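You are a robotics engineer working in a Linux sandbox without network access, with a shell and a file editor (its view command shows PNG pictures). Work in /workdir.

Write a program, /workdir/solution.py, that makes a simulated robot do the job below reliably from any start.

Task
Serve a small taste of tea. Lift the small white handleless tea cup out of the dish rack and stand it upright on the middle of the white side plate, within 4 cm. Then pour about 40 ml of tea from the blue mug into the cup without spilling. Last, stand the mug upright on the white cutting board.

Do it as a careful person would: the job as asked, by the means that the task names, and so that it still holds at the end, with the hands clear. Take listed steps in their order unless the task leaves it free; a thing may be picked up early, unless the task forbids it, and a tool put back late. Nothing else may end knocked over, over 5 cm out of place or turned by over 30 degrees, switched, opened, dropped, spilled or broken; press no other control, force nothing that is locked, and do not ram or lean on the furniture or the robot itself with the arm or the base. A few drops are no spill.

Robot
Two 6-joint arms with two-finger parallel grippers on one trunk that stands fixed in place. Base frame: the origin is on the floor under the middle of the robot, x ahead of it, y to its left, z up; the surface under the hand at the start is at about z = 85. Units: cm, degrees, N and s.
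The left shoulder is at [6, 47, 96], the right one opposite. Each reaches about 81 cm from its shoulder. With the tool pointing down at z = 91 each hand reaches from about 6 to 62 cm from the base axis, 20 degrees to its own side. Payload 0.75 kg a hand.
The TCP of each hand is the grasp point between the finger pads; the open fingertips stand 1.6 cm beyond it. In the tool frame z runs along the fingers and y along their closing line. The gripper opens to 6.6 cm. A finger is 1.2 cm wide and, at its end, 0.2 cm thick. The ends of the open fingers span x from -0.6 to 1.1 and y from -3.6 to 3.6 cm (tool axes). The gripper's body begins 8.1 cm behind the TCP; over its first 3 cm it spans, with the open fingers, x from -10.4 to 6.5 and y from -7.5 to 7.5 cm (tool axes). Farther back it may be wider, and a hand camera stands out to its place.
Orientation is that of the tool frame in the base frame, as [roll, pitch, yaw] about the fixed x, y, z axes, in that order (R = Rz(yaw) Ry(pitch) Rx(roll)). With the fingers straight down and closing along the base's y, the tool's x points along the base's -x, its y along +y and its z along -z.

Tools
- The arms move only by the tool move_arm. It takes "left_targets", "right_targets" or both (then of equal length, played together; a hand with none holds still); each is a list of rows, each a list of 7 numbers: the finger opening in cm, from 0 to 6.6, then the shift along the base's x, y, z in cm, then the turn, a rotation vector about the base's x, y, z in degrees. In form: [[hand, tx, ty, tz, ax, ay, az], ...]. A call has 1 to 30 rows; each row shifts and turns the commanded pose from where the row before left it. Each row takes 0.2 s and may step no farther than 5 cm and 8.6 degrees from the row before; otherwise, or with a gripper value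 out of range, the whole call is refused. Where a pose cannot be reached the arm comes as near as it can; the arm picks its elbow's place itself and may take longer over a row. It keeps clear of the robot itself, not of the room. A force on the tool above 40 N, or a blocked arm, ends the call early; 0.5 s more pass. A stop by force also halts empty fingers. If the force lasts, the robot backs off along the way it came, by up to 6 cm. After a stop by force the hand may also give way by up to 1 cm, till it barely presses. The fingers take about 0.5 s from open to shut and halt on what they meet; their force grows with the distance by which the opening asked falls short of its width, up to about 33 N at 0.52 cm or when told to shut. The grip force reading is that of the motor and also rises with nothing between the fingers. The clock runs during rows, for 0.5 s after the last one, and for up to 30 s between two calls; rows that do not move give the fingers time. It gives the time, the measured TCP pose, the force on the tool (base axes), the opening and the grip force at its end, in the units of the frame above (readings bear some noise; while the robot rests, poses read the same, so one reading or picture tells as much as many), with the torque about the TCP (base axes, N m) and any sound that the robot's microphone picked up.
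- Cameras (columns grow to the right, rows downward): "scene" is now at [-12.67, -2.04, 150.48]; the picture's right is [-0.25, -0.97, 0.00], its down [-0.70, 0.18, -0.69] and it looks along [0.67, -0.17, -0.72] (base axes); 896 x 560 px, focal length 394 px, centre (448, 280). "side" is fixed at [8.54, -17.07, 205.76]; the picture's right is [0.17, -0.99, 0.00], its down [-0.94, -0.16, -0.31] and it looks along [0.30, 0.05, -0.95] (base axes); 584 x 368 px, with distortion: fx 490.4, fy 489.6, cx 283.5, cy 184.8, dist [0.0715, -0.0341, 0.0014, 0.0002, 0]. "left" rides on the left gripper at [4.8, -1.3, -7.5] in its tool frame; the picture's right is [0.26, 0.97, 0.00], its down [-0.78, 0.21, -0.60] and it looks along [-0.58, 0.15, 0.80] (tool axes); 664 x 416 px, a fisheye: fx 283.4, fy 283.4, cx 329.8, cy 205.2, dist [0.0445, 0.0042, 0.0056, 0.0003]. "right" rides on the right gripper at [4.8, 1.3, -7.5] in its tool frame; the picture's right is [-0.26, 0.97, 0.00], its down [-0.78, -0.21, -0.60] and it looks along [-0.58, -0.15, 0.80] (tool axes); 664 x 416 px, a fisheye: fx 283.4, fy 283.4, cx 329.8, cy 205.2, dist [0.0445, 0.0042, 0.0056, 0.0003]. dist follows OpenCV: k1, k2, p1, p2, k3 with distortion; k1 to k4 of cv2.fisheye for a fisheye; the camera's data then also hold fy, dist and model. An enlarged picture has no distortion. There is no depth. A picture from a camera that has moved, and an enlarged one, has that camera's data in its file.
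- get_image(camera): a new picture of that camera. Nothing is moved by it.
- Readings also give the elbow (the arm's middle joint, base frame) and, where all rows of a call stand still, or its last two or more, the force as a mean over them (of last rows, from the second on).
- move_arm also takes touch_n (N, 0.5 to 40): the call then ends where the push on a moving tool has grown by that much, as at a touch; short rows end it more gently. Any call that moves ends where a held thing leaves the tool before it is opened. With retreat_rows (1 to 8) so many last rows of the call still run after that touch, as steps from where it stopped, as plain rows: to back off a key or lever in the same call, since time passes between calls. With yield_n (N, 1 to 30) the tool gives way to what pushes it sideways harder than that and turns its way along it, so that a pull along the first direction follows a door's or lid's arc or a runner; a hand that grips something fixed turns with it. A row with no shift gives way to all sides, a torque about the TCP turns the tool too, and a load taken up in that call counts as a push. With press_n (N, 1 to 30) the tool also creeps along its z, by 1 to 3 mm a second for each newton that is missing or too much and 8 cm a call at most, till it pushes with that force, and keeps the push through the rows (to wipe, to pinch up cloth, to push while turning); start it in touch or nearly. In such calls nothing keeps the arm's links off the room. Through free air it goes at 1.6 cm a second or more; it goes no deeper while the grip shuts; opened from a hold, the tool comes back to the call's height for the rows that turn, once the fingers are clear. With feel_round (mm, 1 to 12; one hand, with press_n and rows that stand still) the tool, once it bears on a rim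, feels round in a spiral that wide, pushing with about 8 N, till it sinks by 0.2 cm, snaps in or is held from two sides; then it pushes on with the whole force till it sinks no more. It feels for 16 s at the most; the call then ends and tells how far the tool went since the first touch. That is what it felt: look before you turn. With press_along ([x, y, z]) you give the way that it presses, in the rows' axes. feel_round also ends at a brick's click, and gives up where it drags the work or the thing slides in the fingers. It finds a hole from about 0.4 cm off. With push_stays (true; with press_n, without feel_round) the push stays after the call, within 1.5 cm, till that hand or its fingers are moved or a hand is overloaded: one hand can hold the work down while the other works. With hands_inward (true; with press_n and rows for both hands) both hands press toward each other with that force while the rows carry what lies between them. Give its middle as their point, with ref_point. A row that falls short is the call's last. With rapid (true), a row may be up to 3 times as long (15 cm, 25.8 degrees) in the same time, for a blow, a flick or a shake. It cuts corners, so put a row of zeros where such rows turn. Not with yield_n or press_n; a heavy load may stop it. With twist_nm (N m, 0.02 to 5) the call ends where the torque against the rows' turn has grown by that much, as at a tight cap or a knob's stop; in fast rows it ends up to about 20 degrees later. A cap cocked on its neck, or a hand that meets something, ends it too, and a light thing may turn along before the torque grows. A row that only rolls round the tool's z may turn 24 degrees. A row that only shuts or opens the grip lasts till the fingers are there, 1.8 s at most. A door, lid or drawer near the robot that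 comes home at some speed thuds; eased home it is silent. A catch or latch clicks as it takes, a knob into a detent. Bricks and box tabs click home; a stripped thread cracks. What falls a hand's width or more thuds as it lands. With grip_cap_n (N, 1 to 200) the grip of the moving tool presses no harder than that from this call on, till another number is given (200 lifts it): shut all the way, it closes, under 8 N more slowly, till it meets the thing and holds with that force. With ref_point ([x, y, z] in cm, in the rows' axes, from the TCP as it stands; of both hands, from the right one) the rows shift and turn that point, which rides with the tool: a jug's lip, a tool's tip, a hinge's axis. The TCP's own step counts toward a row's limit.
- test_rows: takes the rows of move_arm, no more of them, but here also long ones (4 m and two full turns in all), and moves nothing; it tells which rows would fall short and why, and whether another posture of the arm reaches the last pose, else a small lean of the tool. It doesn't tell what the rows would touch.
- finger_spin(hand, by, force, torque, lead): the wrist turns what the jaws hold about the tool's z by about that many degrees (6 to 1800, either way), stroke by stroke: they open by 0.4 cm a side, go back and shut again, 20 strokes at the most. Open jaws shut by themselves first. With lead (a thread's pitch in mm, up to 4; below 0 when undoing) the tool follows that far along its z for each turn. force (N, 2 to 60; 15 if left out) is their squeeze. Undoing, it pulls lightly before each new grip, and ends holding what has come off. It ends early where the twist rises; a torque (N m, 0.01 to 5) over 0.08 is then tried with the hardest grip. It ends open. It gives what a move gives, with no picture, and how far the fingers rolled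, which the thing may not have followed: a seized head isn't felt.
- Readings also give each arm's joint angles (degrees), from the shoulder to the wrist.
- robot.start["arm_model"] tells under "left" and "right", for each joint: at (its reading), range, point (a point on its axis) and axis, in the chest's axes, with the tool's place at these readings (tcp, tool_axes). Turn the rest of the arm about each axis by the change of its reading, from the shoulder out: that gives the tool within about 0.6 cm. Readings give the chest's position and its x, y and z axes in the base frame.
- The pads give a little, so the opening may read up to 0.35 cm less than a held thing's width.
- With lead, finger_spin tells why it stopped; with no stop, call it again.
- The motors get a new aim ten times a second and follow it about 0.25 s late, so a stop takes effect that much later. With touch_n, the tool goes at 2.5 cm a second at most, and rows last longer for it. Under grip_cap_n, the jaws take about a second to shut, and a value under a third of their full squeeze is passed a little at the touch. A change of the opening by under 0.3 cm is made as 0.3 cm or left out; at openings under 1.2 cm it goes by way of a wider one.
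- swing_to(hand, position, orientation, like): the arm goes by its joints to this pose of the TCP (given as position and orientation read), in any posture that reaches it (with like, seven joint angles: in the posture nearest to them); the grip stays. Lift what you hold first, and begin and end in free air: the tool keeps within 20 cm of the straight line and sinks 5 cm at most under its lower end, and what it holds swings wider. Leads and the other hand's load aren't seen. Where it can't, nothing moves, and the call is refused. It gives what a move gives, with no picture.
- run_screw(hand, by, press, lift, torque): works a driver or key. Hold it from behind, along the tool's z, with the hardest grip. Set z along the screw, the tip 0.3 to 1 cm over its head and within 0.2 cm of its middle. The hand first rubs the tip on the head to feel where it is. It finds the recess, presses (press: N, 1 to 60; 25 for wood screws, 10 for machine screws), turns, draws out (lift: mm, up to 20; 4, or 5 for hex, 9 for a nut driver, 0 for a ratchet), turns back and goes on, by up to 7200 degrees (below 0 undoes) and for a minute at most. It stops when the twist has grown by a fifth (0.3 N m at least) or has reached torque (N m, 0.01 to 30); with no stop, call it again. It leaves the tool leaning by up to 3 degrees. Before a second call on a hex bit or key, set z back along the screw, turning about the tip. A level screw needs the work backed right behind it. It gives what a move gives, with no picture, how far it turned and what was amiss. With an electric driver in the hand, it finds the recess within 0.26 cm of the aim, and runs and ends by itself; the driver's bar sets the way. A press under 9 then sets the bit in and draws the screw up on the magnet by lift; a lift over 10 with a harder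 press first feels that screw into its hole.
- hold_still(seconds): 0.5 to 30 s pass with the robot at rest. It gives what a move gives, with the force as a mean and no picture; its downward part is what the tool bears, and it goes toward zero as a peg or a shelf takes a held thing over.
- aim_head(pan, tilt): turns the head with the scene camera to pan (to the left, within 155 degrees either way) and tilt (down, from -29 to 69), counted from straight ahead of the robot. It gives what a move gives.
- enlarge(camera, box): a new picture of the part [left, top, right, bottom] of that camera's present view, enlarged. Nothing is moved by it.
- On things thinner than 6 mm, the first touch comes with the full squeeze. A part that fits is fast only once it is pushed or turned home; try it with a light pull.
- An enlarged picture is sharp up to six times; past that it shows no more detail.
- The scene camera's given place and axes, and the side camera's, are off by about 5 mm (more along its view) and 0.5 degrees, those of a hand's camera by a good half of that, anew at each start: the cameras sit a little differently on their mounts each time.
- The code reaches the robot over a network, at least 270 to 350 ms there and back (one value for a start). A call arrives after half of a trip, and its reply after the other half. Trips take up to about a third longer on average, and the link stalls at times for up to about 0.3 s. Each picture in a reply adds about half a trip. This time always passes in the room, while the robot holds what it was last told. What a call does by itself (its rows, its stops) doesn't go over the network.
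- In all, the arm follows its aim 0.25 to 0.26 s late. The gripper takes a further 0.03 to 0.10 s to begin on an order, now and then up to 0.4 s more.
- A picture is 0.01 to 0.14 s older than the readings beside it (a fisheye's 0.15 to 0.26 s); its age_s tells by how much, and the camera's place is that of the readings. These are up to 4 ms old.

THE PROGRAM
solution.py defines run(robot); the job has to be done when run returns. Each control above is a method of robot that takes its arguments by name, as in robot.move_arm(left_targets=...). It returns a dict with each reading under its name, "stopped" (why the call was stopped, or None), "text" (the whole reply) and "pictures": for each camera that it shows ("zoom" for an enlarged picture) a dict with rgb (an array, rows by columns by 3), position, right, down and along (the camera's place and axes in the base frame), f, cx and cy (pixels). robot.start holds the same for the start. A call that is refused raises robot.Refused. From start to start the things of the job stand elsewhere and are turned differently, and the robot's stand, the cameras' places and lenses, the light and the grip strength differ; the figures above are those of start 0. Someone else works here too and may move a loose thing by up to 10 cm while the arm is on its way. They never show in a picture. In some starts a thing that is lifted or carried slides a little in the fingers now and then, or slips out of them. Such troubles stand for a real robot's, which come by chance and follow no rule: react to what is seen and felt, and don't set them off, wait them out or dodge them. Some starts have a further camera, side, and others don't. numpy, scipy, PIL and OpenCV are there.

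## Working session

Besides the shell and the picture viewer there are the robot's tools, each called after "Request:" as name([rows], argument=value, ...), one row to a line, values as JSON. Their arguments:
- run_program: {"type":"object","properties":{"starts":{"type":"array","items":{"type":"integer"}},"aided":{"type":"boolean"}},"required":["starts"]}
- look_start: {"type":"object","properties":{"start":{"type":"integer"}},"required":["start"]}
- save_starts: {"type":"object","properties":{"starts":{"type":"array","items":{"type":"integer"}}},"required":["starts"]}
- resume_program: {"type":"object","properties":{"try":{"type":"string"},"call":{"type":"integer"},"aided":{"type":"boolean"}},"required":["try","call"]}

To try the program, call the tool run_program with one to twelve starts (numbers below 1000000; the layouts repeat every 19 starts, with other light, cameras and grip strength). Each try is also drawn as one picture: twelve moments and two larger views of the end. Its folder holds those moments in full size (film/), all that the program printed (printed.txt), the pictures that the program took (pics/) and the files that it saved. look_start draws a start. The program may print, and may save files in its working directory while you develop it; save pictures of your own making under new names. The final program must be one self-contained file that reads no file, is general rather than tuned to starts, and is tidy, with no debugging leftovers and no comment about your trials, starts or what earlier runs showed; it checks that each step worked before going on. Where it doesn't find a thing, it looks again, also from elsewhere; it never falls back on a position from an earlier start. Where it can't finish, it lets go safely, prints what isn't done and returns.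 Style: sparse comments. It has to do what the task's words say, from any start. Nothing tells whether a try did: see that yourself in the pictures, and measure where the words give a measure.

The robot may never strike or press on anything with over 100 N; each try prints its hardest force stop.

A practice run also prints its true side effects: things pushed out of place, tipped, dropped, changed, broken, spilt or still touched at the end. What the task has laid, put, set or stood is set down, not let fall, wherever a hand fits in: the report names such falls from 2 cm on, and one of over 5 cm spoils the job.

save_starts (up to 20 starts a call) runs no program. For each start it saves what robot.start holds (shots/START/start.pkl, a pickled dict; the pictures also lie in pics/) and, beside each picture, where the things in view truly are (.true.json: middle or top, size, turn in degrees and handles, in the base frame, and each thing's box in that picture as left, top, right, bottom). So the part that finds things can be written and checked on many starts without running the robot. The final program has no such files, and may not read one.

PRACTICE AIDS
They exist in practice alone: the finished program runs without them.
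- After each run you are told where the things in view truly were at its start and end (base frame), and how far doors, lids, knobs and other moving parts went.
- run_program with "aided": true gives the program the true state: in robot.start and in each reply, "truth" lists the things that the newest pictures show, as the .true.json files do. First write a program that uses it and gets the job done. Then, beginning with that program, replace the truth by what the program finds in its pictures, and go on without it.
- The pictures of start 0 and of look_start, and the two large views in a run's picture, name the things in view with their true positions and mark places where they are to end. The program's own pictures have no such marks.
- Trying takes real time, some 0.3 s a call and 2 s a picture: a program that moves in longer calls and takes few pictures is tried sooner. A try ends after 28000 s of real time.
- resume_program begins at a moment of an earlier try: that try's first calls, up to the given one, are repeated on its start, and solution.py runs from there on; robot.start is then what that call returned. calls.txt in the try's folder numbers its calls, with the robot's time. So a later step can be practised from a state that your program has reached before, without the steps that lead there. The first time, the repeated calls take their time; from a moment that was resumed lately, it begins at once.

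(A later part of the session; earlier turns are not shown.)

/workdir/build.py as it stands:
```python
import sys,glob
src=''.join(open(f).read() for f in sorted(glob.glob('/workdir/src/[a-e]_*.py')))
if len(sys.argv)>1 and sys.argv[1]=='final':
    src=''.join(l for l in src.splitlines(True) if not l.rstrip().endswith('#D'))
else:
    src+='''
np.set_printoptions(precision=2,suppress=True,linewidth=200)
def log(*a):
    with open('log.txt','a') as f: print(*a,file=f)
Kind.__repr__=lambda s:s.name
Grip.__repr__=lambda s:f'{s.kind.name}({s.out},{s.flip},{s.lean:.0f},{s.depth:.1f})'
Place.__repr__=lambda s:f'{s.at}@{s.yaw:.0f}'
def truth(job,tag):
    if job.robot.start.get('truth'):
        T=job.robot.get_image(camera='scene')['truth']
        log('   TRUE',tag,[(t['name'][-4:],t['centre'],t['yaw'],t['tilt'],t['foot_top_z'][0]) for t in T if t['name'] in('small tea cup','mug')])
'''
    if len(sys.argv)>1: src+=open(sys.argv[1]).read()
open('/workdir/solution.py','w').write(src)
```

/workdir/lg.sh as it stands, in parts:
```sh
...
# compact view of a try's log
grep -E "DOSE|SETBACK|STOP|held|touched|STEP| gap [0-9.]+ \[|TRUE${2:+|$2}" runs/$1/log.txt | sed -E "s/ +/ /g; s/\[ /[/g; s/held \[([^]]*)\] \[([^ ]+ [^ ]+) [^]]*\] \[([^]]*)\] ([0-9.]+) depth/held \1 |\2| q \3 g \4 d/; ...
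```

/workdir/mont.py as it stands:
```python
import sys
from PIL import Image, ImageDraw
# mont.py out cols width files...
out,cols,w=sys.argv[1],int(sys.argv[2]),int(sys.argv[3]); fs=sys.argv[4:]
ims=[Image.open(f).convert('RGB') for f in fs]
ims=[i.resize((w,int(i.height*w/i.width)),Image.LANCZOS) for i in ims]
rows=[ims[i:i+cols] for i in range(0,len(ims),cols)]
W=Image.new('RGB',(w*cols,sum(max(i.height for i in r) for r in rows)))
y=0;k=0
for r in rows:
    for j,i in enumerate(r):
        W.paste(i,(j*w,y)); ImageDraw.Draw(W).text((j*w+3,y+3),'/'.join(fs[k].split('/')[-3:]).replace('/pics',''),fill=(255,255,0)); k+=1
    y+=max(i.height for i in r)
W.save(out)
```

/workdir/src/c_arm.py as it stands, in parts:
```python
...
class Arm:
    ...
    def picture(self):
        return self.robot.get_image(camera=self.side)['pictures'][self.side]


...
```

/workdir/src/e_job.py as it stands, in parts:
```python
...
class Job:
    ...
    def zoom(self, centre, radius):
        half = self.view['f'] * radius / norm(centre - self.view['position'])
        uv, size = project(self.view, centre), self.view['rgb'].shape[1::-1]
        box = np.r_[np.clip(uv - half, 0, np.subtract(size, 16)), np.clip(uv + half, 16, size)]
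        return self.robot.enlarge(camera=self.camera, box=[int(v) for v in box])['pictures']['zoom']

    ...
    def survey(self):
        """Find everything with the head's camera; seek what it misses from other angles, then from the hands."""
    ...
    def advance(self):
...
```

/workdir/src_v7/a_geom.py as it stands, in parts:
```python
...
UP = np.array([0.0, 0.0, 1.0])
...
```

Request:
run_program(starts=[1033,1037,181,1004,1011,1026,178,1014,1032,1002], aided=true)

```text
start 1033: the program ran to its end; ended at 75 s after 48 calls; force stops 0; side effects: none; picture: runs/048_start1033/film.png
truly, at the start (base frame, cm): small tea cup middle [58.0, -2.8, 93.2], turned -90.0 degrees; side plate top [37.8, 17.5, 85.6], turned -84.0 degrees; mug middle [42.9, -14.4, 89.7], turned 36.0 degrees; board top [40.8, -34.4, 86.1], turned -174.0 degrees; beaded rice bowl middle [62.1, -11.3, 123.6], turned -60.0 degrees; plastic board middle [40.8, -34.4, 85.5], turned -174.0 degrees; beaded rice bowl middle [60.3, -12.8, 92.8], turned -90.0 degrees; dish rack middle [63.0, 0.8, 106.0], turned -90.0 degrees; side plate middle [37.8, 17.5, 86.0], turned -84.0 degrees
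truly, at the end (base frame, cm): small tea cup middle [29.4, -0.6, 88.5], turned -41.0 degrees; side plate top [37.8, 17.5, 85.6], turned -84.0 degrees; mug middle [42.9, -14.4, 89.7], turned 36.0 degrees; board top [40.8, -34.4, 86.1], turned -174.0 degrees; side plate middle [37.8, 17.5, 86.0], turned -84.0 degrees; cream soup bowl middle [60.2, 6.5, 95.1], turned -90.0 degrees; cream soup bowl middle [60.2, 6.5, 93.7], turned -90.0 degrees; cream soup bowl middle [60.2, 6.4, 96.4], turned -90.0 degrees; cream soup bowl middle [60.2, 6.5, 92.4], turned -90.0 degrees; cream soup bowl middle [60.2, 6.5, 97.8], turned -90.0 degrees; beaded rice bowl middle [60.3, -12.8, 92.8], turned -90.0 degrees; plastic board middle [40.8, -34.4, 85.5], turned -174.0 degrees; dish rack middle [63.0, 0.8, 106.0], turned -90.0 degrees; patterned side plate middle [69.1, -2.0, 94.5], turned -99.0 degrees
truly, parts that move: rice cooker heat dial turns from 210 (shut) to 0 (open) degrees: 210 at the start, 210 to 210 on the way, 210 at the end; left store cupboard door turns from 0 (shut) to 108 (open) degrees: 0 at the start, 0 to 0 on the way, 0 at the end

start 1037: the program ran to its end; ended at 104 s after 68 calls; force stops 0; side effects: none; picture: runs/048_start1037/film.png
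truly, at the start (base frame, cm): small tea cup middle [58.0, -2.8, 93.2], turned -90.0 degrees; side plate top [37.2, 24.9, 85.6], turned 154.0 degrees; mug middle [34.2, 2.6, 89.7], turned 149.0 degrees; board top [34.7, -33.7, 86.1], turned 86.0 degrees; side plate middle [37.2, 24.9, 86.0], turned 154.0 degrees; beaded rice bowl middle [62.1, -11.3, 123.6], turned -60.0 degrees; dish rack middle [63.0, 0.7, 106.0], turned -90.0 degrees; cream soup bowl middle [60.2, 6.5, 97.8], turned -90.0 degrees; cream soup bowl middle [60.2, 6.4, 96.4], turned -90.0 degrees; plastic board middle [34.7, -33.7, 85.5], turned 86.0 degrees; cream soup bowl middle [60.2, 6.5, 95.1], turned -90.0 degrees; cream soup bowl middle [60.3, 6.5, 93.7], turned -90.0 degrees; beaded rice bowl middle [60.3, -12.8, 92.8], turned -90.0 degrees; cream soup bowl middle [60.3, 6.5, 92.4], turned -90.0 degrees
truly, at the end (base frame, cm): small tea cup middle [27.8, 0.4, 88.5], turned -61.0 degrees; side plate top [37.2, 24.9, 85.6], turned 154.0 degrees; mug middle [34.2, 2.6, 89.7], turned 149.0 degrees; board top [34.7, -33.7, 86.1], turned 86.0 degrees; side plate middle [37.2, 24.9, 86.0], turned 154.0 degrees; plastic board middle [34.7, -33.7, 85.5], turned 86.0 degrees; cream soup bowl middle [60.2, 6.4, 96.4], turned -90.0 degrees; cream soup bowl middle [60.2, 6.5, 95.1], turned -90.0 degrees; cream soup bowl middle [60.2, 6.5, 97.8], turned -90.0 degrees; cream soup bowl middle [60.3, 6.5, 93.7], turned -90.0 degrees; cream soup bowl middle [60.2, 6.5, 92.4], turned -90.0 degrees; beaded rice bowl middle [60.3, -12.8, 92.8], turned -90.0 degrees; dish rack middle [63.0, 0.7, 106.0], turned -90.0 degrees; patterned side plate middle [69.1, -2.0, 94.6], turned -99.0 degrees
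truly, parts that move: rice cooker heat dial turns from 210 (shut) to 0 (open) degrees: 210 at the start, 210 to 210 on the way, 210 at the end

start 181: the program ran to its end; ended at 69 s after 43 calls; force stops 0; side effects: none; picture: runs/048_start181/film.png
truly, at the start (base frame, cm): small tea cup middle [58.0, -2.8, 93.2], turned -90.0 degrees; side plate top [36.8, 13.7, 85.6], turned -179.0 degrees; mug middle [45.3, -9.8, 89.7], turned 76.0 degrees; board top [41.8, -41.4, 86.1], turned -114.0 degrees; beaded rice bowl middle [62.1, -11.3, 123.6], turned -60.0 degrees; dish rack middle [63.0, 0.7, 106.0], turned -90.0 degrees; beaded rice bowl middle [60.3, -12.8, 92.8], turned -90.0 degrees; side plate middle [36.8, 13.7, 86.0], turned -179.0 degrees; cream soup bowl middle [60.2, 6.5, 97.8], turned -90.0 degrees; cream soup bowl middle [60.2, 6.4, 96.4], turned -90.0 degrees
truly, at the end (base frame, cm): small tea cup middle [36.1, 13.3, 89.1], turned -61.0 degrees; side plate top [36.8, 13.7, 85.6], turned -179.0 degrees; mug middle [45.3, -9.8, 89.7], turned 76.0 degrees; board top [41.8, -41.4, 86.1], turned -114.0 degrees; side plate middle [36.8, 13.7, 86.0], turned -179.0 degrees; cream soup bowl middle [60.2, 6.5, 97.8], turned -90.0 degrees; cream soup bowl middle [60.2, 6.4, 96.4], turned -90.0 degrees; cream soup bowl middle [60.2, 6.5, 95.1], turned -90.0 degrees; cream soup bowl middle [60.2, 6.5, 93.7], turned -90.0 degrees; cream soup bowl middle [60.2, 6.5, 92.4], turned -90.0 degrees; dish rack middle [63.0, 0.7, 106.0], turned -90.0 degrees; beaded rice bowl middle [60.3, -12.8, 92.8], turned -90.0 degrees; patterned side plate middle [69.1, -2.0, 94.6], turned -99.0 degrees
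truly, parts that move: rice cooker heat dial turns from 210 (shut) to 0 (open) degrees: 210 at the start, 210 to 210 on the way, 210 at the end

start 1004: the program ran to its end; ended at 72 s after 44 calls; force stops 0; side effects: none; picture: runs/048_start1004/film.png
truly, at the start (base frame, cm): small tea cup middle [58.0, -2.8, 93.2], turned -90.0 degrees; side plate top [36.2, 11.1, 85.6], turned -3.0 degrees; mug middle [33.0, -6.9, 89.7], turned 178.0 degrees; board top [37.4, -34.0, 86.1], turned -4.0 degrees; beaded rice bowl middle [62.1, -11.3, 123.6], turned -60.0 degrees; plastic board middle [37.4, -34.0, 85.5], turned -4.0 degrees; dish rack middle [63.0, 0.7, 106.0], turned -90.0 degrees; side plate middle [36.2, 11.1, 86.0], turned -3.0 degrees; beaded rice bowl middle [60.3, -12.8, 92.8], turned -90.0 degrees; cream soup bowl middle [60.2, 6.5, 97.8], turned -90.0 degrees; cream soup bowl middle [60.2, 6.4, 96.4], turned -90.0 degrees
truly, at the end (base frame, cm): small tea cup middle [35.5, 10.2, 89.1], turned -63.0 degrees; side plate top [36.2, 11.1, 85.6], turned -3.0 degrees; mug middle [33.0, -6.9, 89.7], turned 178.0 degrees; board top [37.4, -34.0, 86.1], turned -4.0 degrees; side plate middle [36.2, 11.1, 86.0], turned -3.0 degrees; cream soup bowl middle [60.0, 6.4, 97.8], turned -90.0 degrees; cream soup bowl middle [60.0, 6.3, 96.4], turned -90.0 degrees; cream soup bowl middle [60.0, 6.4, 95.1], turned -90.0 degrees; cream soup bowl middle [60.1, 6.4, 93.7], turned -90.0 degrees; cream soup bowl middle [60.0, 6.4, 92.4], turned -90.0 degrees; dish rack middle [62.8, 0.7, 106.0], turned -90.0 degrees; beaded rice bowl middle [60.2, -12.9, 92.8], turned -90.0 degrees; patterned side plate middle [68.9, -2.1, 94.5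], turned -99.0 degrees; beaded rice bowl middle [61.9, -11.4, 123.6], turned -60.0 degrees
truly, parts that move: rice cooker heat dial turns from 210 (shut) to 0 (open) degrees: 210 at the start, 210 to 210 on the way, 210 at the end

start 1011: the program ran to its end; ended at 105 s after 66 calls; force stops 0; side effects: none; picture: runs/048_start1011/film.png
truly, at the start (base frame, cm): small tea cup middle [58.0, -2.8, 93.2], turned -90.0 degrees; side plate top [35.9, 23.6, 85.6], turned 72.0 degrees; mug middle [33.6, -1.6, 89.7], turned -42.0 degrees; board top [40.5, -36.7, 86.1], turned -3.0 degrees; beaded rice bowl middle [62.1, -11.3, 123.6], turned -60.0 degrees; side plate middle [35.9, 23.6, 86.0], turned 72.0 degrees; dish rack middle [63.0, 0.8, 106.0], turned -90.0 degrees; plastic board middle [40.5, -36.7, 85.5], turned -3.0 degrees; cream soup bowl middle [60.2, 6.5, 97.8], turned -90.0 degrees; beaded rice bowl middle [60.3, -12.8, 92.8], turned -90.0 degrees; cream soup bowl middle [60.2, 6.4, 96.4], turned -90.0 degrees; cream soup bowl middle [60.2, 6.5, 95.1], turned -90.0 degrees; cream soup bowl middle [60.3, 6.5, 93.7], turned -90.0 degrees; cream soup bowl middle [60.3, 6.5, 92.4], turned -90.0 degrees
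truly, at the end (base frame, cm): small tea cup middle [28.1, 8.6, 88.5], turned -102.0 degrees; side plate top [35.9, 23.6, 85.6], turned 72.0 degrees; mug middle [33.6, -1.6, 89.7], turned -42.0 degrees; board top [40.5, -36.7, 86.1], turned -3.0 degrees; side plate middle [35.9, 23.6, 86.0], turned 72.0 degrees; cream soup bowl middle [60.2, 6.4, 96.4], turned -90.0 degrees; cream soup bowl middle [60.2, 6.5, 97.8], turned -90.0 degrees; cream soup bowl middle [60.2, 6.5, 95.1], turned -90.0 degrees; cream soup bowl middle [60.2, 6.5, 93.7], turned -90.0 degrees; cream soup bowl middle [60.2, 6.5, 92.4], turned -90.0 degrees; dish rack middle [63.0, 0.8, 106.0], turned -90.0 degrees; beaded rice bowl middle [60.3, -12.8, 92.8], turned -90.0 degrees; patterned side plate middle [69.1, -2.0, 94.6], turned -99.0 degrees
truly, parts that move: rice cooker heat dial turns from 210 (shut) to 0 (open) degrees: 210 at the start, 210 to 210 on the way, 210 at the end

start 1026: the program ran to its end; ended at 69 s after 46 calls; force stops 0; side effects: none; picture: runs/048_start1026/film.png
truly, at the start (base frame, cm): small tea cup middle [58.0, -7.8, 93.2], turned -90.0 degrees; side plate top [35.0, 9.1, 85.6], turned 176.0 degrees; mug middle [32.2, -12.5, 89.7], turned 132.0 degrees; board top [38.1, -39.7, 86.1], turned -94.0 degrees; beaded rice bowl middle [62.1, -16.3, 123.6], turned -60.0 degrees; plastic board middle [38.1, -39.7, 85.5], turned -94.0 degrees; beaded rice bowl middle [60.3, -17.8, 92.8], turned -90.0 degrees; dish rack middle [63.0, -4.3, 106.0], turned -90.0 degrees
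truly, at the end (base frame, cm): small tea cup middle [35.5, 8.1, 89.1], turned -43.0 degrees; side plate top [35.0, 9.1, 85.6], turned 176.0 degrees; mug middle [32.2, -12.5, 89.7], turned 132.0 degrees; board top [38.1, -39.7, 86.1], turned -94.0 degrees; side plate middle [35.0, 9.1, 86.0], turned 176.0 degrees; cream soup bowl middle [60.2, 1.4, 97.8], turned -90.0 degrees; cream soup bowl middle [60.2, 1.4, 96.4], turned -90.0 degrees; cream soup bowl middle [60.2, 1.4, 95.1], turned -90.0 degrees; cream soup bowl middle [60.2, 1.4, 93.7], turned -90.0 degrees; cream soup bowl middle [60.2, 1.5, 92.4], turned -90.0 degrees; dish rack middle [62.9, -4.3, 106.0], turned -90.0 degrees; beaded rice bowl middle [60.3, -17.8, 92.8], turned -90.0 degrees; patterned side plate middle [69.1, -7.0, 94.6], turned -99.0 degrees
truly, parts that move: rice cooker heat dial turns from 210 (shut) to 0 (open) degrees: 210 at the start, 210 to 210 on the way, 210 at the end

start 178: the program ran to its end; ended at 73 s after 46 calls; force stops 0; side effects: none; picture: runs/048_start178/film.png
truly, at the start (base frame, cm): small tea cup middle [58.0, -2.8, 93.2], turned -90.0 degrees; side plate top [37.8, 17.5, 85.6], turned -85.0 degrees; mug middle [42.9, -14.4, 89.7], turned 36.0 degrees; board top [40.8, -34.4, 86.1], turned -175.0 degrees; beaded rice bowl middle [62.1, -11.3, 123.6], turned -60.0 degrees; dish rack middle [63.0, 0.7, 106.0], turned -90.0 degrees; plastic board middle [40.8, -34.4, 85.5], turned -175.0 degrees; beaded rice bowl middle [60.3, -12.8, 92.8], turned -90.0 degrees; side plate middle [37.8, 17.5, 86.0], turned -85.0 degrees; cream soup bowl middle [60.2, 6.5, 97.8], turned -90.0 degrees; cream soup bowl middle [60.2, 6.4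, 96.4], turned -90.0 degrees
truly, at the end (base frame, cm): small tea cup middle [29.5, 0.8, 88.5], turned -63.0 degrees; side plate top [37.8, 17.5, 85.6], turned -85.0 degrees; mug middle [42.9, -14.4, 89.7], turned 36.0 degrees; side plate middle [37.8, 17.5, 86.0], turned -85.0 degrees; cream soup bowl middle [60.2, 6.4, 96.4], turned -90.0 degrees; cream soup bowl middle [60.2, 6.5, 95.1], turned -90.0 degrees; cream soup bowl middle [60.2, 6.5, 97.8], turned -90.0 degrees; cream soup bowl middle [60.3, 6.5, 93.7], turned -90.0 degrees; cream soup bowl middle [60.2, 6.5, 92.4], turned -90.0 degrees; beaded rice bowl middle [60.3, -12.8, 92.8], turned -90.0 degrees; dish rack middle [63.0, 0.7, 106.0], turned -90.0 degrees; plastic board middle [40.8, -34.4, 85.5], turned -175.0 degrees; patterned side plate middle [69.1, -2.0, 94.6], turned -99.0 degrees
truly, parts that move: rice cooker heat dial turns from 210 (shut) to 0 (open) degrees: 210 at the start, 210 to 210 on the way, 210 at the end

start 1014: the program ran to its end; ended at 75 s after 45 calls; force stops 0; side effects: none; picture: runs/048_start1014/film.png
truly, at the start (base frame, cm): small tea cup middle [58.0, -2.8, 93.2], turned -90.0 degrees; side plate top [37.8, 17.5, 85.6], turned -84.0 degrees; mug middle [42.9, -14.4, 89.7], turned 36.0 degrees; board top [40.8, -34.4, 86.1], turned -174.0 degrees; beaded rice bowl middle [62.1, -11.3, 123.6], turned -60.0 degrees; dish rack middle [63.0, 0.8, 106.0], turned -90.0 degrees; plastic board middle [40.8, -34.4, 85.5], turned -174.0 degrees; beaded rice bowl middle [60.3, -12.8, 92.8], turned -90.0 degrees; side plate middle [37.8, 17.5, 86.0], turned -84.0 degrees; cream soup bowl middle [60.2, 6.5, 97.8], turned -90.0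 degrees
truly, at the end (base frame, cm): small tea cup middle [29.6, 0.1, 88.5], turned -63.0 degrees; side plate top [37.8, 17.5, 85.6], turned -84.0 degrees; mug middle [42.9, -14.4, 89.7], turned 36.0 degrees; board top [40.8, -34.4, 86.1], turned -174.0 degrees; side plate middle [37.8, 17.5, 86.0], turned -84.0 degrees; cream soup bowl middle [60.2, 6.4, 96.4], turned -90.0 degrees; cream soup bowl middle [60.2, 6.5, 95.1], turned -90.0 degrees; cream soup bowl middle [60.2, 6.5, 97.8], turned -90.0 degrees; cream soup bowl middle [60.2, 6.5, 93.7], turned -90.0 degrees; cream soup bowl middle [60.2, 6.5, 92.4], turned -90.0 degrees; beaded rice bowl middle [60.3, -12.8, 92.8], turned -90.0 degrees; plastic board middle [40.8, -34.4, 85.5], turned -174.0 degrees; dish rack middle [63.0, 0.7, 106.0], turned -90.0 degrees; patterned side plate middle [69.1, -2.0, 94.6], turned -99.0 degrees
truly, parts that move: rice cooker heat dial turns from 210 (shut) to 0 (open) degrees: 210 at the start, 210 to 210 on the way, 210 at the end

start 1032: the program ran to its end; ended at 86 s after 53 calls; force stops 0; side effects: none; picture: runs/048_start1032/film.png
truly, at the start (base frame, cm): small tea cup middle [58.0, -2.8, 93.2], turned -90.0 degrees; side plate top [35.9, 15.2, 85.6], turned 17.0 degrees; mug middle [41.8, -7.1, 89.7], turned -91.0 degrees; board top [41.0, -42.2, 86.1], turned 105.0 degrees; beaded rice bowl middle [62.1, -11.3, 123.6], turned -60.0 degrees; dish rack middle [63.0, 0.8, 106.0], turned -90.0 degrees; beaded rice bowl middle [60.3, -12.8, 92.8], turned -90.0 degrees; side plate middle [35.9, 15.2, 86.0], turned 17.0 degrees
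truly, at the end (base frame, cm): small tea cup middle [36.2, 14.7, 89.1], turned -35.0 degrees; side plate top [35.9, 15.2, 85.6], turned 17.0 degrees; mug middle [41.8, -7.1, 89.7], turned -91.0 degrees; board top [41.0, -42.2, 86.1], turned 105.0 degrees; side plate middle [35.9, 15.2, 86.0], turned 17.0 degrees; cream soup bowl middle [60.2, 6.5, 97.8], turned -90.0 degrees; cream soup bowl middle [60.2, 6.4, 96.4], turned -90.0 degrees; cream soup bowl middle [60.2, 6.5, 95.1], turned -90.0 degrees; cream soup bowl middle [60.2, 6.5, 93.7], turned -90.0 degrees; cream soup bowl middle [60.2, 6.5, 92.4], turned -90.0 degrees; dish rack middle [63.0, 0.8, 106.0], turned -90.0 degrees; beaded rice bowl middle [60.3, -12.8, 92.8], turned -90.0 degrees; patterned side plate middle [69.1, -2.0, 94.6], turned -99.0 degrees
truly, parts that move: rice cooker heat dial turns from 210 (shut) to 0 (open) degrees: 210 at the start, 210 to 210 on the way, 210 at the end

start 1002: the program ran to its end; ended at 119 s after 101 calls; force stops 0; side effects: tea cup broken; board was pushed out of place; dish rack was pushed out of place; tea cup was dropped, not set down; picture: runs/048_start1002/film.png
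truly, at the start (base frame, cm): small tea cup middle [58.0, -7.8, 93.2], turned -90.0 degrees; side plate top [37.2, 18.1, 85.6], turned -109.0 degrees; mug middle [31.5, -18.2, 89.7], turned 151.0 degrees; board top [40.7, -46.9, 86.1], turned -40.0 degrees; beaded rice bowl middle [62.1, -16.3, 123.6], turned -60.0 degrees; plastic board middle [40.7, -46.9, 85.5], turned -40.0 degrees; beaded rice bowl middle [60.3, -17.8, 92.8], turned -90.0 degrees; dish rack middle [63.0, -4.2, 106.0], turned -90.0 degrees; side plate middle [37.2, 18.1, 86.0], turned -109.0 degrees
truly, at the end (base frame, cm): small tea cup middle [803.3, -532.3, -5998.0], turned 129.0 degrees; side plate top [35.8, 18.2, 85.6], turned -116.0 degrees; mug middle [31.3, -18.5, 89.8], turned 143.0 degrees; board top [38.6, -52.7, 86.1], turned -32.0 degrees; beaded rice bowl middle [50.7, -31.4, 123.6], turned -42.0 degrees; dish rack middle [48.2, -20.1, 106.0], turned -74.0 degrees; cream soup bowl middle [42.5, -14.9, 97.8], turned -77.0 degrees; cream soup bowl middle [42.5, -14.9, 96.4], turned -77.0 degrees; cream soup bowl middle [42.5, -14.9, 95.1], turned -77.0 degrees; cream soup bowl middle [42.6, -14.7, 93.7], turned -78.0 degrees; beaded rice bowl middle [49.4, -34.6, 92.8], turned -61.0 degrees; cream soup bowl middle [42.7, -14.6, 92.4], turned -78.0 degrees; patterned side plate middle [52.7, -21.5, 93.2], turned -91.0 degrees; plastic board middle [38.6, -52.7, 85.5], turned -32.0 degrees; side plate middle [35.8, 18.2, 86.0], turned -116.0 degrees
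truly, parts that move: rice cooker heat dial turns from 210 (shut) to 0 (open) degrees: 210 at the start, 210 to 210 on the way, 210 at the end
Setback the right arm stopped in row 2 (right hand): the arm was blocked (hand on something outside); the commanded pose is now the measured one
Setback not found: rack, cup
Setback the right arm stopped in row 6 (right hand): the held thing left the tool; the commanded pose is now the measured one
```

```bash
cd /workdir && head -40 runs/048_start1002/log.txt | cut -c1-220; echo; for s in 1033 1037 181 1004 1011 1026 178 1014 1032; do echo == $s; grep -E "sight|  gap|TRUE|^carry" runs/048_start$s/log.txt | sed -E "s/, \('mug.*//; s/ +/ /g" | tr '\n' '|' | cut -c1-600; echo; grep -B1 "  gap" runs/048_start$s/log.txt | head -1 | cut -c1-120; done
```

```text
left at [ 25.03  48.53 111.85] miss [-0.04 -0.04  0.14] corr 0 q [  4 -30 107   0 104   4] gap 6.6 t 1.5
right at [ 24.9  -48.47 111.85] miss [ 0.09 -0.04  0.14] corr 0 q [ -4 -31 107   0 104  -4] gap 6.6 t 4.0
   plate 1.0 [37.5 18.5 87. ]@0
   board 0.93 [ 41.5 -46.5  86.1]@140
   rack 0.88 [51.75 -4.25 85.  ]@0
   examine mug [ 33.5 -18.5  94.5] [ 33.22 -18.68  95.14] 0.9
   mug [ 33.75 -18.88  94.5 ]@152 tea 70.8 True
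   cup search 0.8 [58.65 -7.35 96.7 ]
   examine cup [58.65 -7.35 96.7 ] [58.53 -7.4  96.77] 0.93
STEP the cup on the middle of the plate
right at [ 55.64 -10.17 101.18] miss [0.02 0.09 0.02] corr 0 q [ 35  27  71   8  41 -11] gap 6.6 t 12.9
   sight cup [-0.96 -0.81  1.08] [ 0.43 -3.87 57.17] 0.9
   offset [-0.93 -1.04  0.97]
right at [ 54.9  -11.04 101.8 ] miss [-0.18 -0.09  0.37] corr 0 q [ 34  24  76  12  37 -14] gap 6.6 t 15.1
   sight cup [-0.85 -0.91  1.15] [ 0.14 -3.87 57.17] 0.82
   offset [-0.84 -1.18  0.98]
right at [ 55.7   -7.53 100.09] miss [0.06 0.   0.09] corr 1 q [ 36  30  70  10  37 -10] gap 2.9 t 18.9
right at [56.72 -6.62 96.87] miss [-0.07 -0.11 -0.49] corr 0 q [ 37  34  69  11  33 -11] gap 2.9 t 22.5
   gap 0.82 [0.14 0.06 0.36]
right at [ 56.1   -7.32 104.33] miss [0.02 0.05 0.01] corr 1 q [37 30 61  8 45 -7] gap 0.26 t 28.6
   TRUE lifted [(' cup', [58.5, -8.2, 99.1], -91.0, 8, 95.0), ('mug', [31.5, -18.2, 89.7], 151.0, 0, 85.0)]
STOP stopped in row 2 (right hand): the arm was blocked (hand on something outside); the commanded pose is now the measured one [ 44.25  -7.12 104.72] 47.8
right at [ 24.97 -48.59 111.85] miss [0.02 0.08 0.14] corr 0 q [ -5 -31 107   0 103  -5] gap 0.21 t 46.4
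   plate 1.0 [36.  18.5 87. ]@0
   board 0.65 [ 39.5 -52.5  86.1]@150
   rack 0.28 [ 47.5  -15.75  85.  ]@0
   examine mug [ 33.  -19.   94.5] [ 32.56 -19.17  95.3 ] 0.88
   mug [ 33.22 -19.44  94.5 ]@144 tea 90.4 True
   examine cup [58.63 -7.41 96.7 ] [58.67 -8.75 96.82] 0.13
   cup search 0.24 [56.15  0.25 96.7 ]
   cup search 0.25 [49.2 28.8 92.3]
   cup search 0.42 [ 33.8 -19.7  92.3]
   examine cup [ 33.8 -19.7  92. ] [ 33.87 -19.71  92.  ] 0.24
   cup search 0.21 [ 51.2 -51.6  92.3]
   rack 0.28 [ 49. -20.  85.]@0
   examine cup [58.63 -7.41 96.7 ] [58.55 -7.39 96.52] 0.16
   cup search 0.19 [58.25 -7.25 96.7 ]
   cup search 0.25 [48.7 28.4 92.3]
   cup search 0.42 [ 33.8 -19.6  92.3]
   examine cup [ 33.8 -19.6  92. ] [ 33.91 -19.8   91.93] 0.22

== 1033
 sight cup [ 2.7 -0.8 -0.35] [ 4.86 -7.29 56.63] 0.72| sight cup [ 2.94 -0.45 0.48] [ 5.2 -7.34 56.59] 0.65| gap 0.82 [-0.08 0.09 0.08]| TRUE lifted [(' cup', [59.1, -3.4, 101.6], -58.0, 32, 96.6)| TRUE drawn [(' cup', [48.1, -3.5, 103.6], -58.0, 31, 98.7)|carry cup(132,1,24,0.4) 20.9 [26.29 0. 92. ]@15| TRUE over [(' cup', [29.8, 0.2, 93.8], -42.0, 12, 89.5)| TRUE stood [(' cup', [29.4, -0.6, 88.5], -41.0, 0, 85.0)|

right at [58.03 -2.33 95.94] miss [-0.12  0.03 -0.23] corr 0 q [38 44 52 14 41 -7] gap 2.88 t 24.3
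== 1037
 sight cup [ 1.87 -1.52 -1.06] [ 5.57 -3.3 56.93] 0.8| sight cup [ 1.95 -1.17 -0.5 ] [ 5.64 -3.48 56.92] 0.88| gap 1.21 [0.03 0.2 0.35]| TRUE lifted [(' cup', [58.0, -3.5, 101.2], -81.0, 13, 96.9)| TRUE drawn [(' cup', [46.7, -3.1, 101.5], -80.0, 8, 97.5)|carry cup(132,1,40,1.2) 25.2 [26.23 0. 92. ]@15| TRUE over [(' cup', [28.2, -0.1, 100.5], -65.0, 7, 96.5)| TRUE stood [(' cup', [27.8, 0.4, 88.5], -61.0, 0, 85.0)|

right at [57.94 -1.88 95.57] miss [-0.02 -0.18 -0.59] corr 0 q [39 46 47 10 46 -5] gap 2.9 t 26.1
== 181
 sight cup [ 0.81 -0.33 0.16] [ 2.88 -3.38 57.13] 0.83| sight cup [ 0.8 -0.2 0.44] [ 2.41 -3.6 57.14] 0.9| gap 0.87 [0.11 0.17 0.44]| TRUE lifted [(' cup', [57.6, -3.5, 100.9], -91.0, 9, 96.7)| TRUE drawn [(' cup', [45.9, -3.4, 102.0], -91.0, 8, 97.9)|carry cup(132,1,38,1.1) 2.3 [36. 13. 92.6]@20| TRUE over [(' cup', [36.6, 13.8, 92.4], -69.0, 7, 88.4)| TRUE stood [(' cup', [36.1, 13.3, 89.1], -61.0, 0, 85.6)|

right at [57.29 -2.02 96.43] miss [-0.26 -0.18 -0.65] corr 0 q [40 42 55  8 39 -4] gap 2.87 t 22.9
== 1004
 sight cup [-0.89 -0.73 0.44] [ 1.05 -4.2 57.14] 0.84| sight cup [-0.75 -0.77 0.61] [ 1.08 -4.19 57.14] 0.88| gap 0.87 [0.06 0.15 0.58]| TRUE lifted [(' cup', [57.5, -3.6, 100.8], -89.0, 9, 96.7)| TRUE drawn [(' cup', [46.0, -3.6, 102.2], -89.0, 8, 98.1)|carry cup(132,1,38,1.1) 1.0 [36.25 11.75 92.6 ]@10| TRUE over [(' cup', [36.1, 11.2, 92.5], -77.0, 8, 88.4)| TRUE stood [(' cup', [35.5, 10.2, 89.1], -63.0, 0, 85.6)|

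right at [56.73 -1.56 96.75] miss [-0.29 -0.07 -0.88] corr 0 q [41 41 57  6 37 -2] gap 2.87 t 24.0
== 1011
 sight cup [ 1.1 0.11 -0.87] [ 1.83 1.38 57.25] 0.81| sight cup [ 1.12 0.14 -0.79] [ 1.84 1.33 57.26] 0.87| gap 0.93 [0.15 0.07 0.46]| TRUE lifted [(' cup', [57.5, -4.0, 100.8], -88.0, 12, 96.5)| TRUE drawn [(' cup', [46.1, -3.8, 102.2], -88.0, 9, 98.1)|carry cup(132,1,38,1.1) 25.3 [27.33 8. 92. ]@345| TRUE over [(' cup', [28.0, 9.2, 100.3], -101.0, 7, 96.3)| TRUE stood [(' cup', [28.1, 8.6, 88.5], -102.0, 0, 85.0)|

right at [57.08 -1.63 95.52] miss [-0.21 -0.17 -0.76] corr 0 q [41 45 50  1 44  0] gap 2.9 t 26.9
== 1026
 sight cup [ 1. 0.54 -0.38] [-0.91 0.62 57.29] 0.76| sight cup [ 0.93 0.56 -0.37] [-0.62 0.55 57.29] 0.8| gap 0.86 [-0.03 0.21 0.19]| TRUE lifted [(' cup', [58.0, -8.6, 100.9], -74.0, 14, 96.6)| TRUE drawn [(' cup', [46.6, -8.2, 102.3], -74.0, 15, 98.0)|carry cup(132,1,42,1.3) 0.9 [34. 8.75 92.6 ]@20| TRUE over [(' cup', [35.9, 8.9, 93.0], -54.0, 14, 88.7)| TRUE stood [(' cup', [35.5, 8.1, 89.1], -43.0, 0, 85.6)|

right at [57.16 -5.53 95.41] miss [-0.19 -0.04 -0.38] corr 0 q [38 37 64  3 36 -5] gap 2.88 t 20.4
== 178
 sight cup [-0.96 -0.05 0.16] [ 5.44 -6.75 56.64] 0.78| sight cup [-0.79 -0.18 0.46] [ 5.82 -6.45 56.64] 0.78| gap 1.02 [0.17 0.13 0.2 ]| TRUE lifted [(' cup', [57.9, -3.5, 100.5], -82.0, 11, 96.2)| TRUE drawn [(' cup', [46.5, -3.3, 102.0], -82.0, 9, 97.8)|carry cup(132,1,39,1.1) 20.9 [29.99 0. 92. ]@15| TRUE over [(' cup', [29.7, 0.2, 92.1], -65.0, 6, 88.1)| TRUE stood [(' cup', [29.5, 0.8, 88.5], -63.0, 0, 85.0)|

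right at [57.42 -1.71 96.31] miss [-0.25 -0.21 -0.47] corr 0 q [39 44 52 13 42 -5] gap 2.89 t 24.2
== 1014
 sight cup [ 0.87 -1.06 -0.44] [ 4.44 -7.1 56.68] 0.67| sight cup [ 1.05 -1.13 0.15] [ 5.99 -6.42 56.62] 0.63| gap 1.06 [0.08 0.22 0.37]| TRUE lifted [(' cup', [58.2, -3.5, 100.7], -81.0, 13, 96.3)| TRUE drawn [(' cup', [46.7, -3.4, 102.1], -81.0, 11, 97.8)|carry cup(132,1,40,1.2) 20.9 [28.15 0. 92. ]@15| TRUE over [(' cup', [29.5, -0.5, 91.9], -65.0, 9, 87.7)| TRUE stood [(' cup', [29.6, 0.1, 88.5], -63.0, 0, 85.0)|

right at [57.72 -1.87 96.07] miss [-0.18 -0.21 -0.54] corr 0 q [38 44 50 13 43 -6] gap 2.89 t 27.3
== 1032
 sight cup [ 1.81 1.28 -0.15] [-1.52 1.09 57.27] 0.6| sight cup [ 1.81 1.25 -0.1 ] [-1.33 1.32 57.27] 0.69| gap 1.22 [-0.04 0.13 0.14]| TRUE lifted [(' cup', [58.0, -3.3, 101.1], -81.0, 14, 96.8)| TRUE drawn [(' cup', [46.3, -3.4, 101.6], -82.0, 10, 97.6)|carry cup(132,1,39,1.1) 5.8 [34.25 14.25 92.6 ]@30| TRUE over [(' cup', [36.9, 16.2, 96.2], -50.0, 18, 91.7)| TRUE stood [(' cup', [36.2, 14.7, 89.1], -35.0, 0, 85.6)|

right at [57.03 -0.26 95.59] miss [-0.08 -0.16 -0.29] corr 0 q [43 46 48 -3 43  2] gap 2.89 t 22.5
```

View /workdir/runs/048_start1002/film.png

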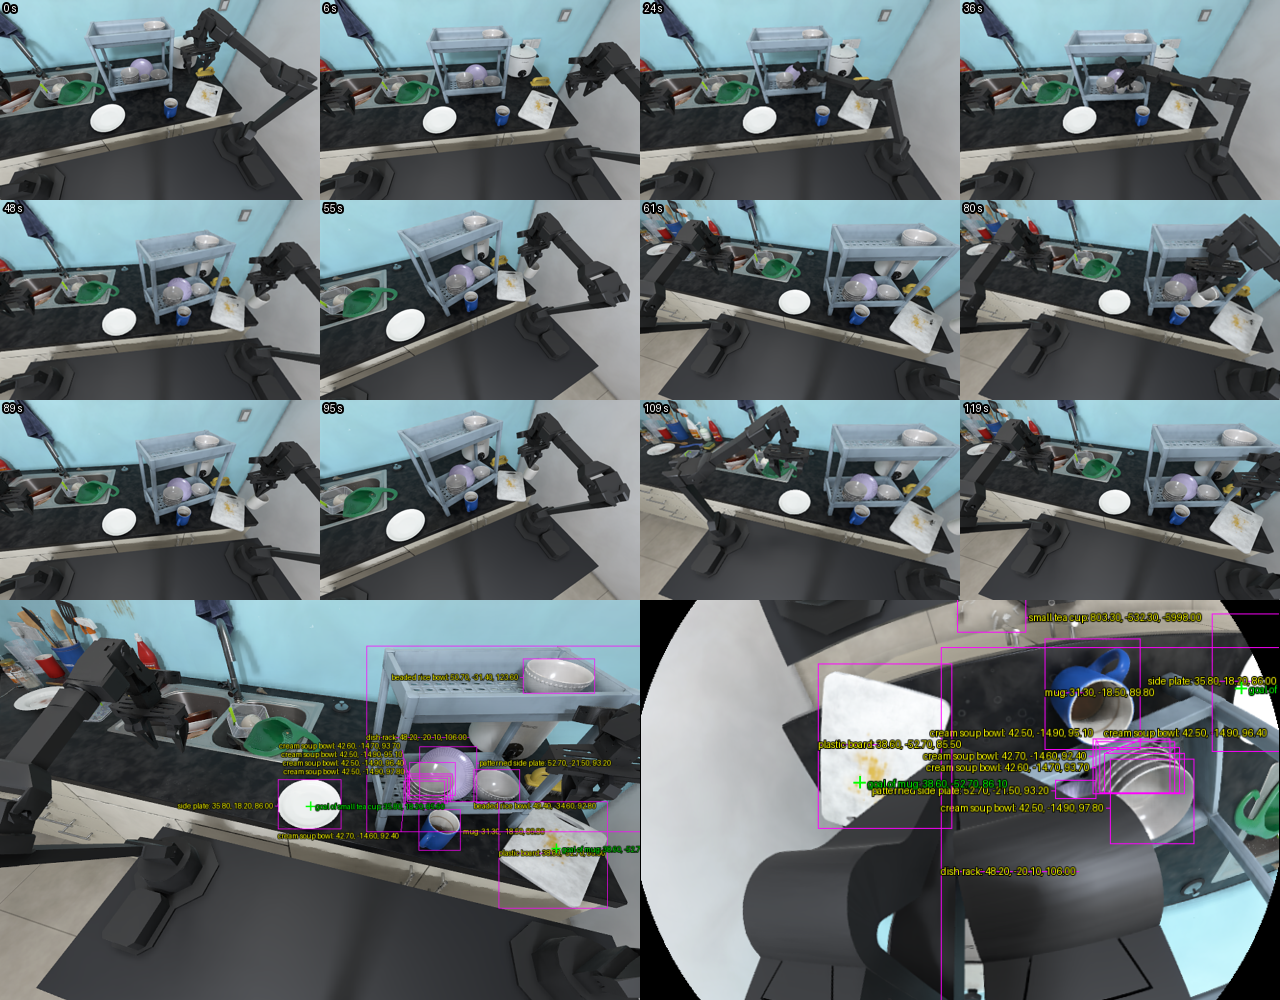

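```bash
cd /workdir && cat > t_lift.py <<'E'

_ch=Job.check_held
def ch(self,arm):
    if arm.holds and arm.holds.lean:
        arm.picture()
        self.view=self.robot.get_image(camera='scene')['pictures']['scene']; self.camera='scene'
        self.zoom(arm.position-arm.offset-UP*3,9)
        log('CH',arm.position,arm.gap,arm.offset)
        raise SystemExit
    return _ch(self,arm)
Job.check_held=ch
def run(robot):
    job=Job(robot)
    job.survey()
    try: job.advance()
    except SystemExit: pass
E
python3 build.py t_lift.py
```

```text
(no output)
```

Request:
run_program(starts=[1002,1033,1021], aided=true)

```text
start 1002: the program ran to its end; ended at 31 s after 22 calls; force stops 0; side effects: tea cup is still touched; dish rack is still touched; picture: runs/049_start1002/film.png
truly, at the start (base frame, cm): small tea cup middle [58.0, -7.8, 93.2], turned -90.0 degrees; side plate top [37.2, 18.1, 85.6], turned -109.0 degrees; mug middle [31.5, -18.2, 89.7], turned 151.0 degrees; board top [40.7, -46.9, 86.1], turned -40.0 degrees; beaded rice bowl middle [62.1, -16.3, 123.6], turned -60.0 degrees; plastic board middle [40.7, -46.9, 85.5], turned -40.0 degrees; beaded rice bowl middle [60.3, -17.8, 92.8], turned -90.0 degrees; dish rack middle [63.0, -4.2, 106.0], turned -90.0 degrees; side plate middle [37.2, 18.1, 86.0], turned -109.0 degrees
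truly, at the end (base frame, cm): small tea cup middle [57.9, -8.6, 100.9], turned -89.0 degrees; side plate top [37.2, 18.1, 85.6], turned -109.0 degrees; mug middle [31.5, -18.2, 89.7], turned 151.0 degrees; board top [40.7, -46.9, 86.1], turned -40.0 degrees; dish rack middle [63.0, -4.2, 106.0], turned -90.0 degrees; cream soup bowl middle [60.2, 1.5, 97.8], turned -90.0 degrees; cream soup bowl middle [60.2, 1.4, 96.4], turned -90.0 degrees; cream soup bowl middle [60.2, 1.5, 95.1], turned -90.0 degrees; cream soup bowl middle [60.3, 1.5, 93.7], turned -90.0 degrees; cream soup bowl middle [60.2, 1.5, 92.4], turned -90.0 degrees; patterned side plate middle [69.1, -7.0, 94.6], turned -99.0 degrees; beaded rice bowl middle [60.3, -17.8, 92.8], turned -90.0 degrees; beaded rice bowl middle [62.1, -16.3, 123.6], turned -60.0 degrees; side plate middle [37.2, 18.1, 86.0], turned -109.0 degrees; rice cooker heat dial middle [73.3, -46.0, 90.2], turned to 210.0 degrees (shut 210.0, open 0.0)
truly, parts that move: rice cooker heat dial turns from 210 (shut) to 0 (open) degrees: 210 at the start, 210 to 210 on the way, 210 at the end

start 1033: the program ran to its end; ended at 32 s after 21 calls; force stops 0; side effects: tea cup is still touched; picture: runs/049_start1033/film.png
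truly, at the start (base frame, cm): small tea cup middle [58.0, -2.8, 93.2], turned -90.0 degrees; side plate top [37.8, 17.5, 85.6], turned -84.0 degrees; mug middle [42.9, -14.4, 89.7], turned 36.0 degrees; board top [40.8, -34.4, 86.1], turned -174.0 degrees; beaded rice bowl middle [62.1, -11.3, 123.6], turned -60.0 degrees; plastic board middle [40.8, -34.4, 85.5], turned -174.0 degrees; beaded rice bowl middle [60.3, -12.8, 92.8], turned -90.0 degrees; dish rack middle [63.0, 0.8, 106.0], turned -90.0 degrees; side plate middle [37.8, 17.5, 86.0], turned -84.0 degrees
truly, at the end (base frame, cm): small tea cup middle [59.0, -4.0, 101.5], turned -76.0 degrees; side plate top [37.8, 17.5, 85.6], turned -84.0 degrees; mug middle [42.9, -14.4, 89.7], turned 36.0 degrees; board top [40.8, -34.4, 86.1], turned -174.0 degrees; dish rack middle [63.0, 0.8, 106.0], turned -90.0 degrees; cream soup bowl middle [60.2, 6.5, 97.8], turned -90.0 degrees; cream soup bowl middle [60.2, 6.4, 96.4], turned -90.0 degrees; cream soup bowl middle [60.2, 6.5, 95.1], turned -90.0 degrees; cream soup bowl middle [60.3, 6.5, 93.7], turned -90.0 degrees; cream soup bowl middle [60.2, 6.5, 92.4], turned -90.0 degrees; patterned side plate middle [69.1, -2.0, 94.6], turned -99.0 degrees; beaded rice bowl middle [60.3, -13.0, 92.8], turned -88.0 degrees; beaded rice bowl middle [62.1, -11.3, 123.6], turned -60.0 degrees; side plate middle [37.8, 17.5, 86.0], turned -84.0 degrees; plastic board middle [40.8, -34.4, 85.5], turned -174.0 degrees; rice cooker heat dial middle [73.3, -41.0, 90.2], turned to 210.0 degrees (shut 210.0, open 0.0)
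truly, parts that move: rice cooker heat dial turns from 210 (shut) to 0 (open) degrees: 210 at the start, 210 to 210 on the way, 210 at the end

start 1021: the program ran to its end; ended at 35 s after 22 calls; force stops 0; side effects: tea cup is still touched; picture: runs/049_start1021/film.png
truly, at the start (base frame, cm): small tea cup middle [58.0, -7.8, 93.2], turned -90.0 degrees; side plate top [37.2, 18.1, 85.6], turned -109.0 degrees; mug middle [31.5, -18.2, 89.7], turned 151.0 degrees; board top [40.7, -46.9, 86.1], turned -40.0 degrees; beaded rice bowl middle [62.1, -16.3, 123.6], turned -60.0 degrees; dish rack middle [63.0, -4.2, 106.0], turned -90.0 degrees; beaded rice bowl middle [60.3, -17.8, 92.8], turned -90.0 degrees; cream soup bowl middle [60.2, 1.5, 97.8], turned -90.0 degrees; cream soup bowl middle [60.2, 1.4, 96.4], turned -90.0 degrees; plastic board middle [40.7, -46.9, 85.5], turned -40.0 degrees; side plate middle [37.2, 18.1, 86.0], turned -109.0 degrees; cream soup bowl middle [60.2, 1.5, 95.1], turned -90.0 degrees; cream soup bowl middle [60.3, 1.5, 93.7], turned -90.0 degrees
truly, at the end (base frame, cm): small tea cup middle [58.2, -8.2, 101.1], turned -77.0 degrees; side plate top [37.2, 18.1, 85.6], turned -109.0 degrees; mug middle [31.5, -18.2, 89.7], turned 151.0 degrees; board top [40.7, -46.9, 86.1], turned -40.0 degrees; dish rack middle [63.0, -4.2, 106.0], turned -90.0 degrees; cream soup bowl middle [60.2, 1.5, 97.8], turned -90.0 degrees; cream soup bowl middle [60.2, 1.4, 96.4], turned -90.0 degrees; cream soup bowl middle [60.2, 1.5, 95.1], turned -90.0 degrees; cream soup bowl middle [60.2, 1.5, 93.7], turned -90.0 degrees; cream soup bowl middle [60.2, 1.5, 92.4], turned -90.0 degrees; patterned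 side plate middle [69.1, -7.0, 94.6], turned -99.0 degrees; beaded rice bowl middle [60.3, -17.8, 92.8], turned -90.0 degrees; beaded rice bowl middle [62.1, -16.3, 123.6], turned -60.0 degrees; side plate middle [37.2, 18.1, 86.0], turned -109.0 degrees
truly, parts that move: rice cooker heat dial turns from 210 (shut) to 0 (open) degrees: 210 at the start, 210 to 210 on the way, 210 at the end
```

```bash
cd /workdir && for s in 1002 1033 1021; do grep -E "CH|TRUE|  gap" runs/049_start$s/log.txt | cut -c1-150; tail -5 runs/049_start$s/log.txt | grep "right at"| cut -c1-150; done; F=""; for s in 1002 1033 1021; do F="$F $(ls runs/049_start$s/pics/*_right.png | tail -1) $(ls runs/049_start$s/pics/*_zoom.png | tail -1)"; done; python3 mont.py /tmp/m.png 2 664 $F; ls runs/049_start1002/film runs/048_start1002/film
```

```text
   gap 0.85 [0.08 0.11 0.22]
   TRUE lifted [(' cup', [57.8, -8.6, 100.8], -89.0, 8, 96.7), ('mug', [31.5, -18.2, 89.7], 151.0, 0, 85.0)]
CH [ 56.1   -7.16 104.19] 0.63 [-0.81 -1.2   0.99]
right at [56.78 -6.64 96.84] miss [-0.1  -0.11 -0.45] corr 0 q [ 37  34  70  11  32 -11] gap 2.88 t 22.4
right at [ 56.1   -7.16 104.19] miss [-0.01 -0.08  0.02] corr 1 q [37 30 61  8 45 -8] gap 0.63 t 28.4
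   gap 0.85 [ 0.16  0.   -0.13]
   TRUE lifted [(' cup', [59.0, -4.0, 101.4], -76.0, 23, 96.5), ('mug', [42.9, -14.4, 89.7], 36.0, 0, 85.0)]
CH [ 57.32  -3.13 103.11] 0.63 [ 3.31 -0.99  0.31]
right at [58.23 -2.38 95.75] miss [-0.34  0.07 -0.04] corr 0 q [38 44 52 14 41 -6] gap 2.9 t 24.1
right at [ 57.32  -3.13 103.11] miss [-0.11  0.08  0.08] corr 1 q [38 39 48 12 48 -5] gap 0.63 t 30.2
   gap 1.23 [-0.    0.24  0.26]
   TRUE lifted [(' cup', [58.2, -8.2, 101.0], -77.0, 6, 97.1), ('mug', [31.5, -18.2, 89.7], 151.0, 0, 85.0)]
CH [ 56.77  -6.49 104.  ] 0.88 [ 0.39 -1.13  0.66]
right at [57.55 -6.1  96.37] miss [ 0.   -0.11 -0.31] corr 0 q [ 37  36  66  10  33 -11] gap 2.89 t 22.5
right at [ 56.77  -6.49 104.  ] miss [ 0.11 -0.08 -0.08] corr 1 q [37 32 58  9 45 -8] gap 0.88 t 33.0
runs/048_start1002/film:
00_0s.png
01_6s.png
02_24s.png
03_36s.png
04_48s.png
05_55s.png
06_61s.png
07_80s.png
08_89s.png
09_95s.png
10_109s.png
11_119s.png

runs/049_start1002/film:
00_0s.png
01_6s.png
02_6s.png
03_6s.png
04_13s.png
05_19s.png
06_19s.png
07_24s.png
08_29s.png
09_30s.png
10_30s.png
11_31s.png
```

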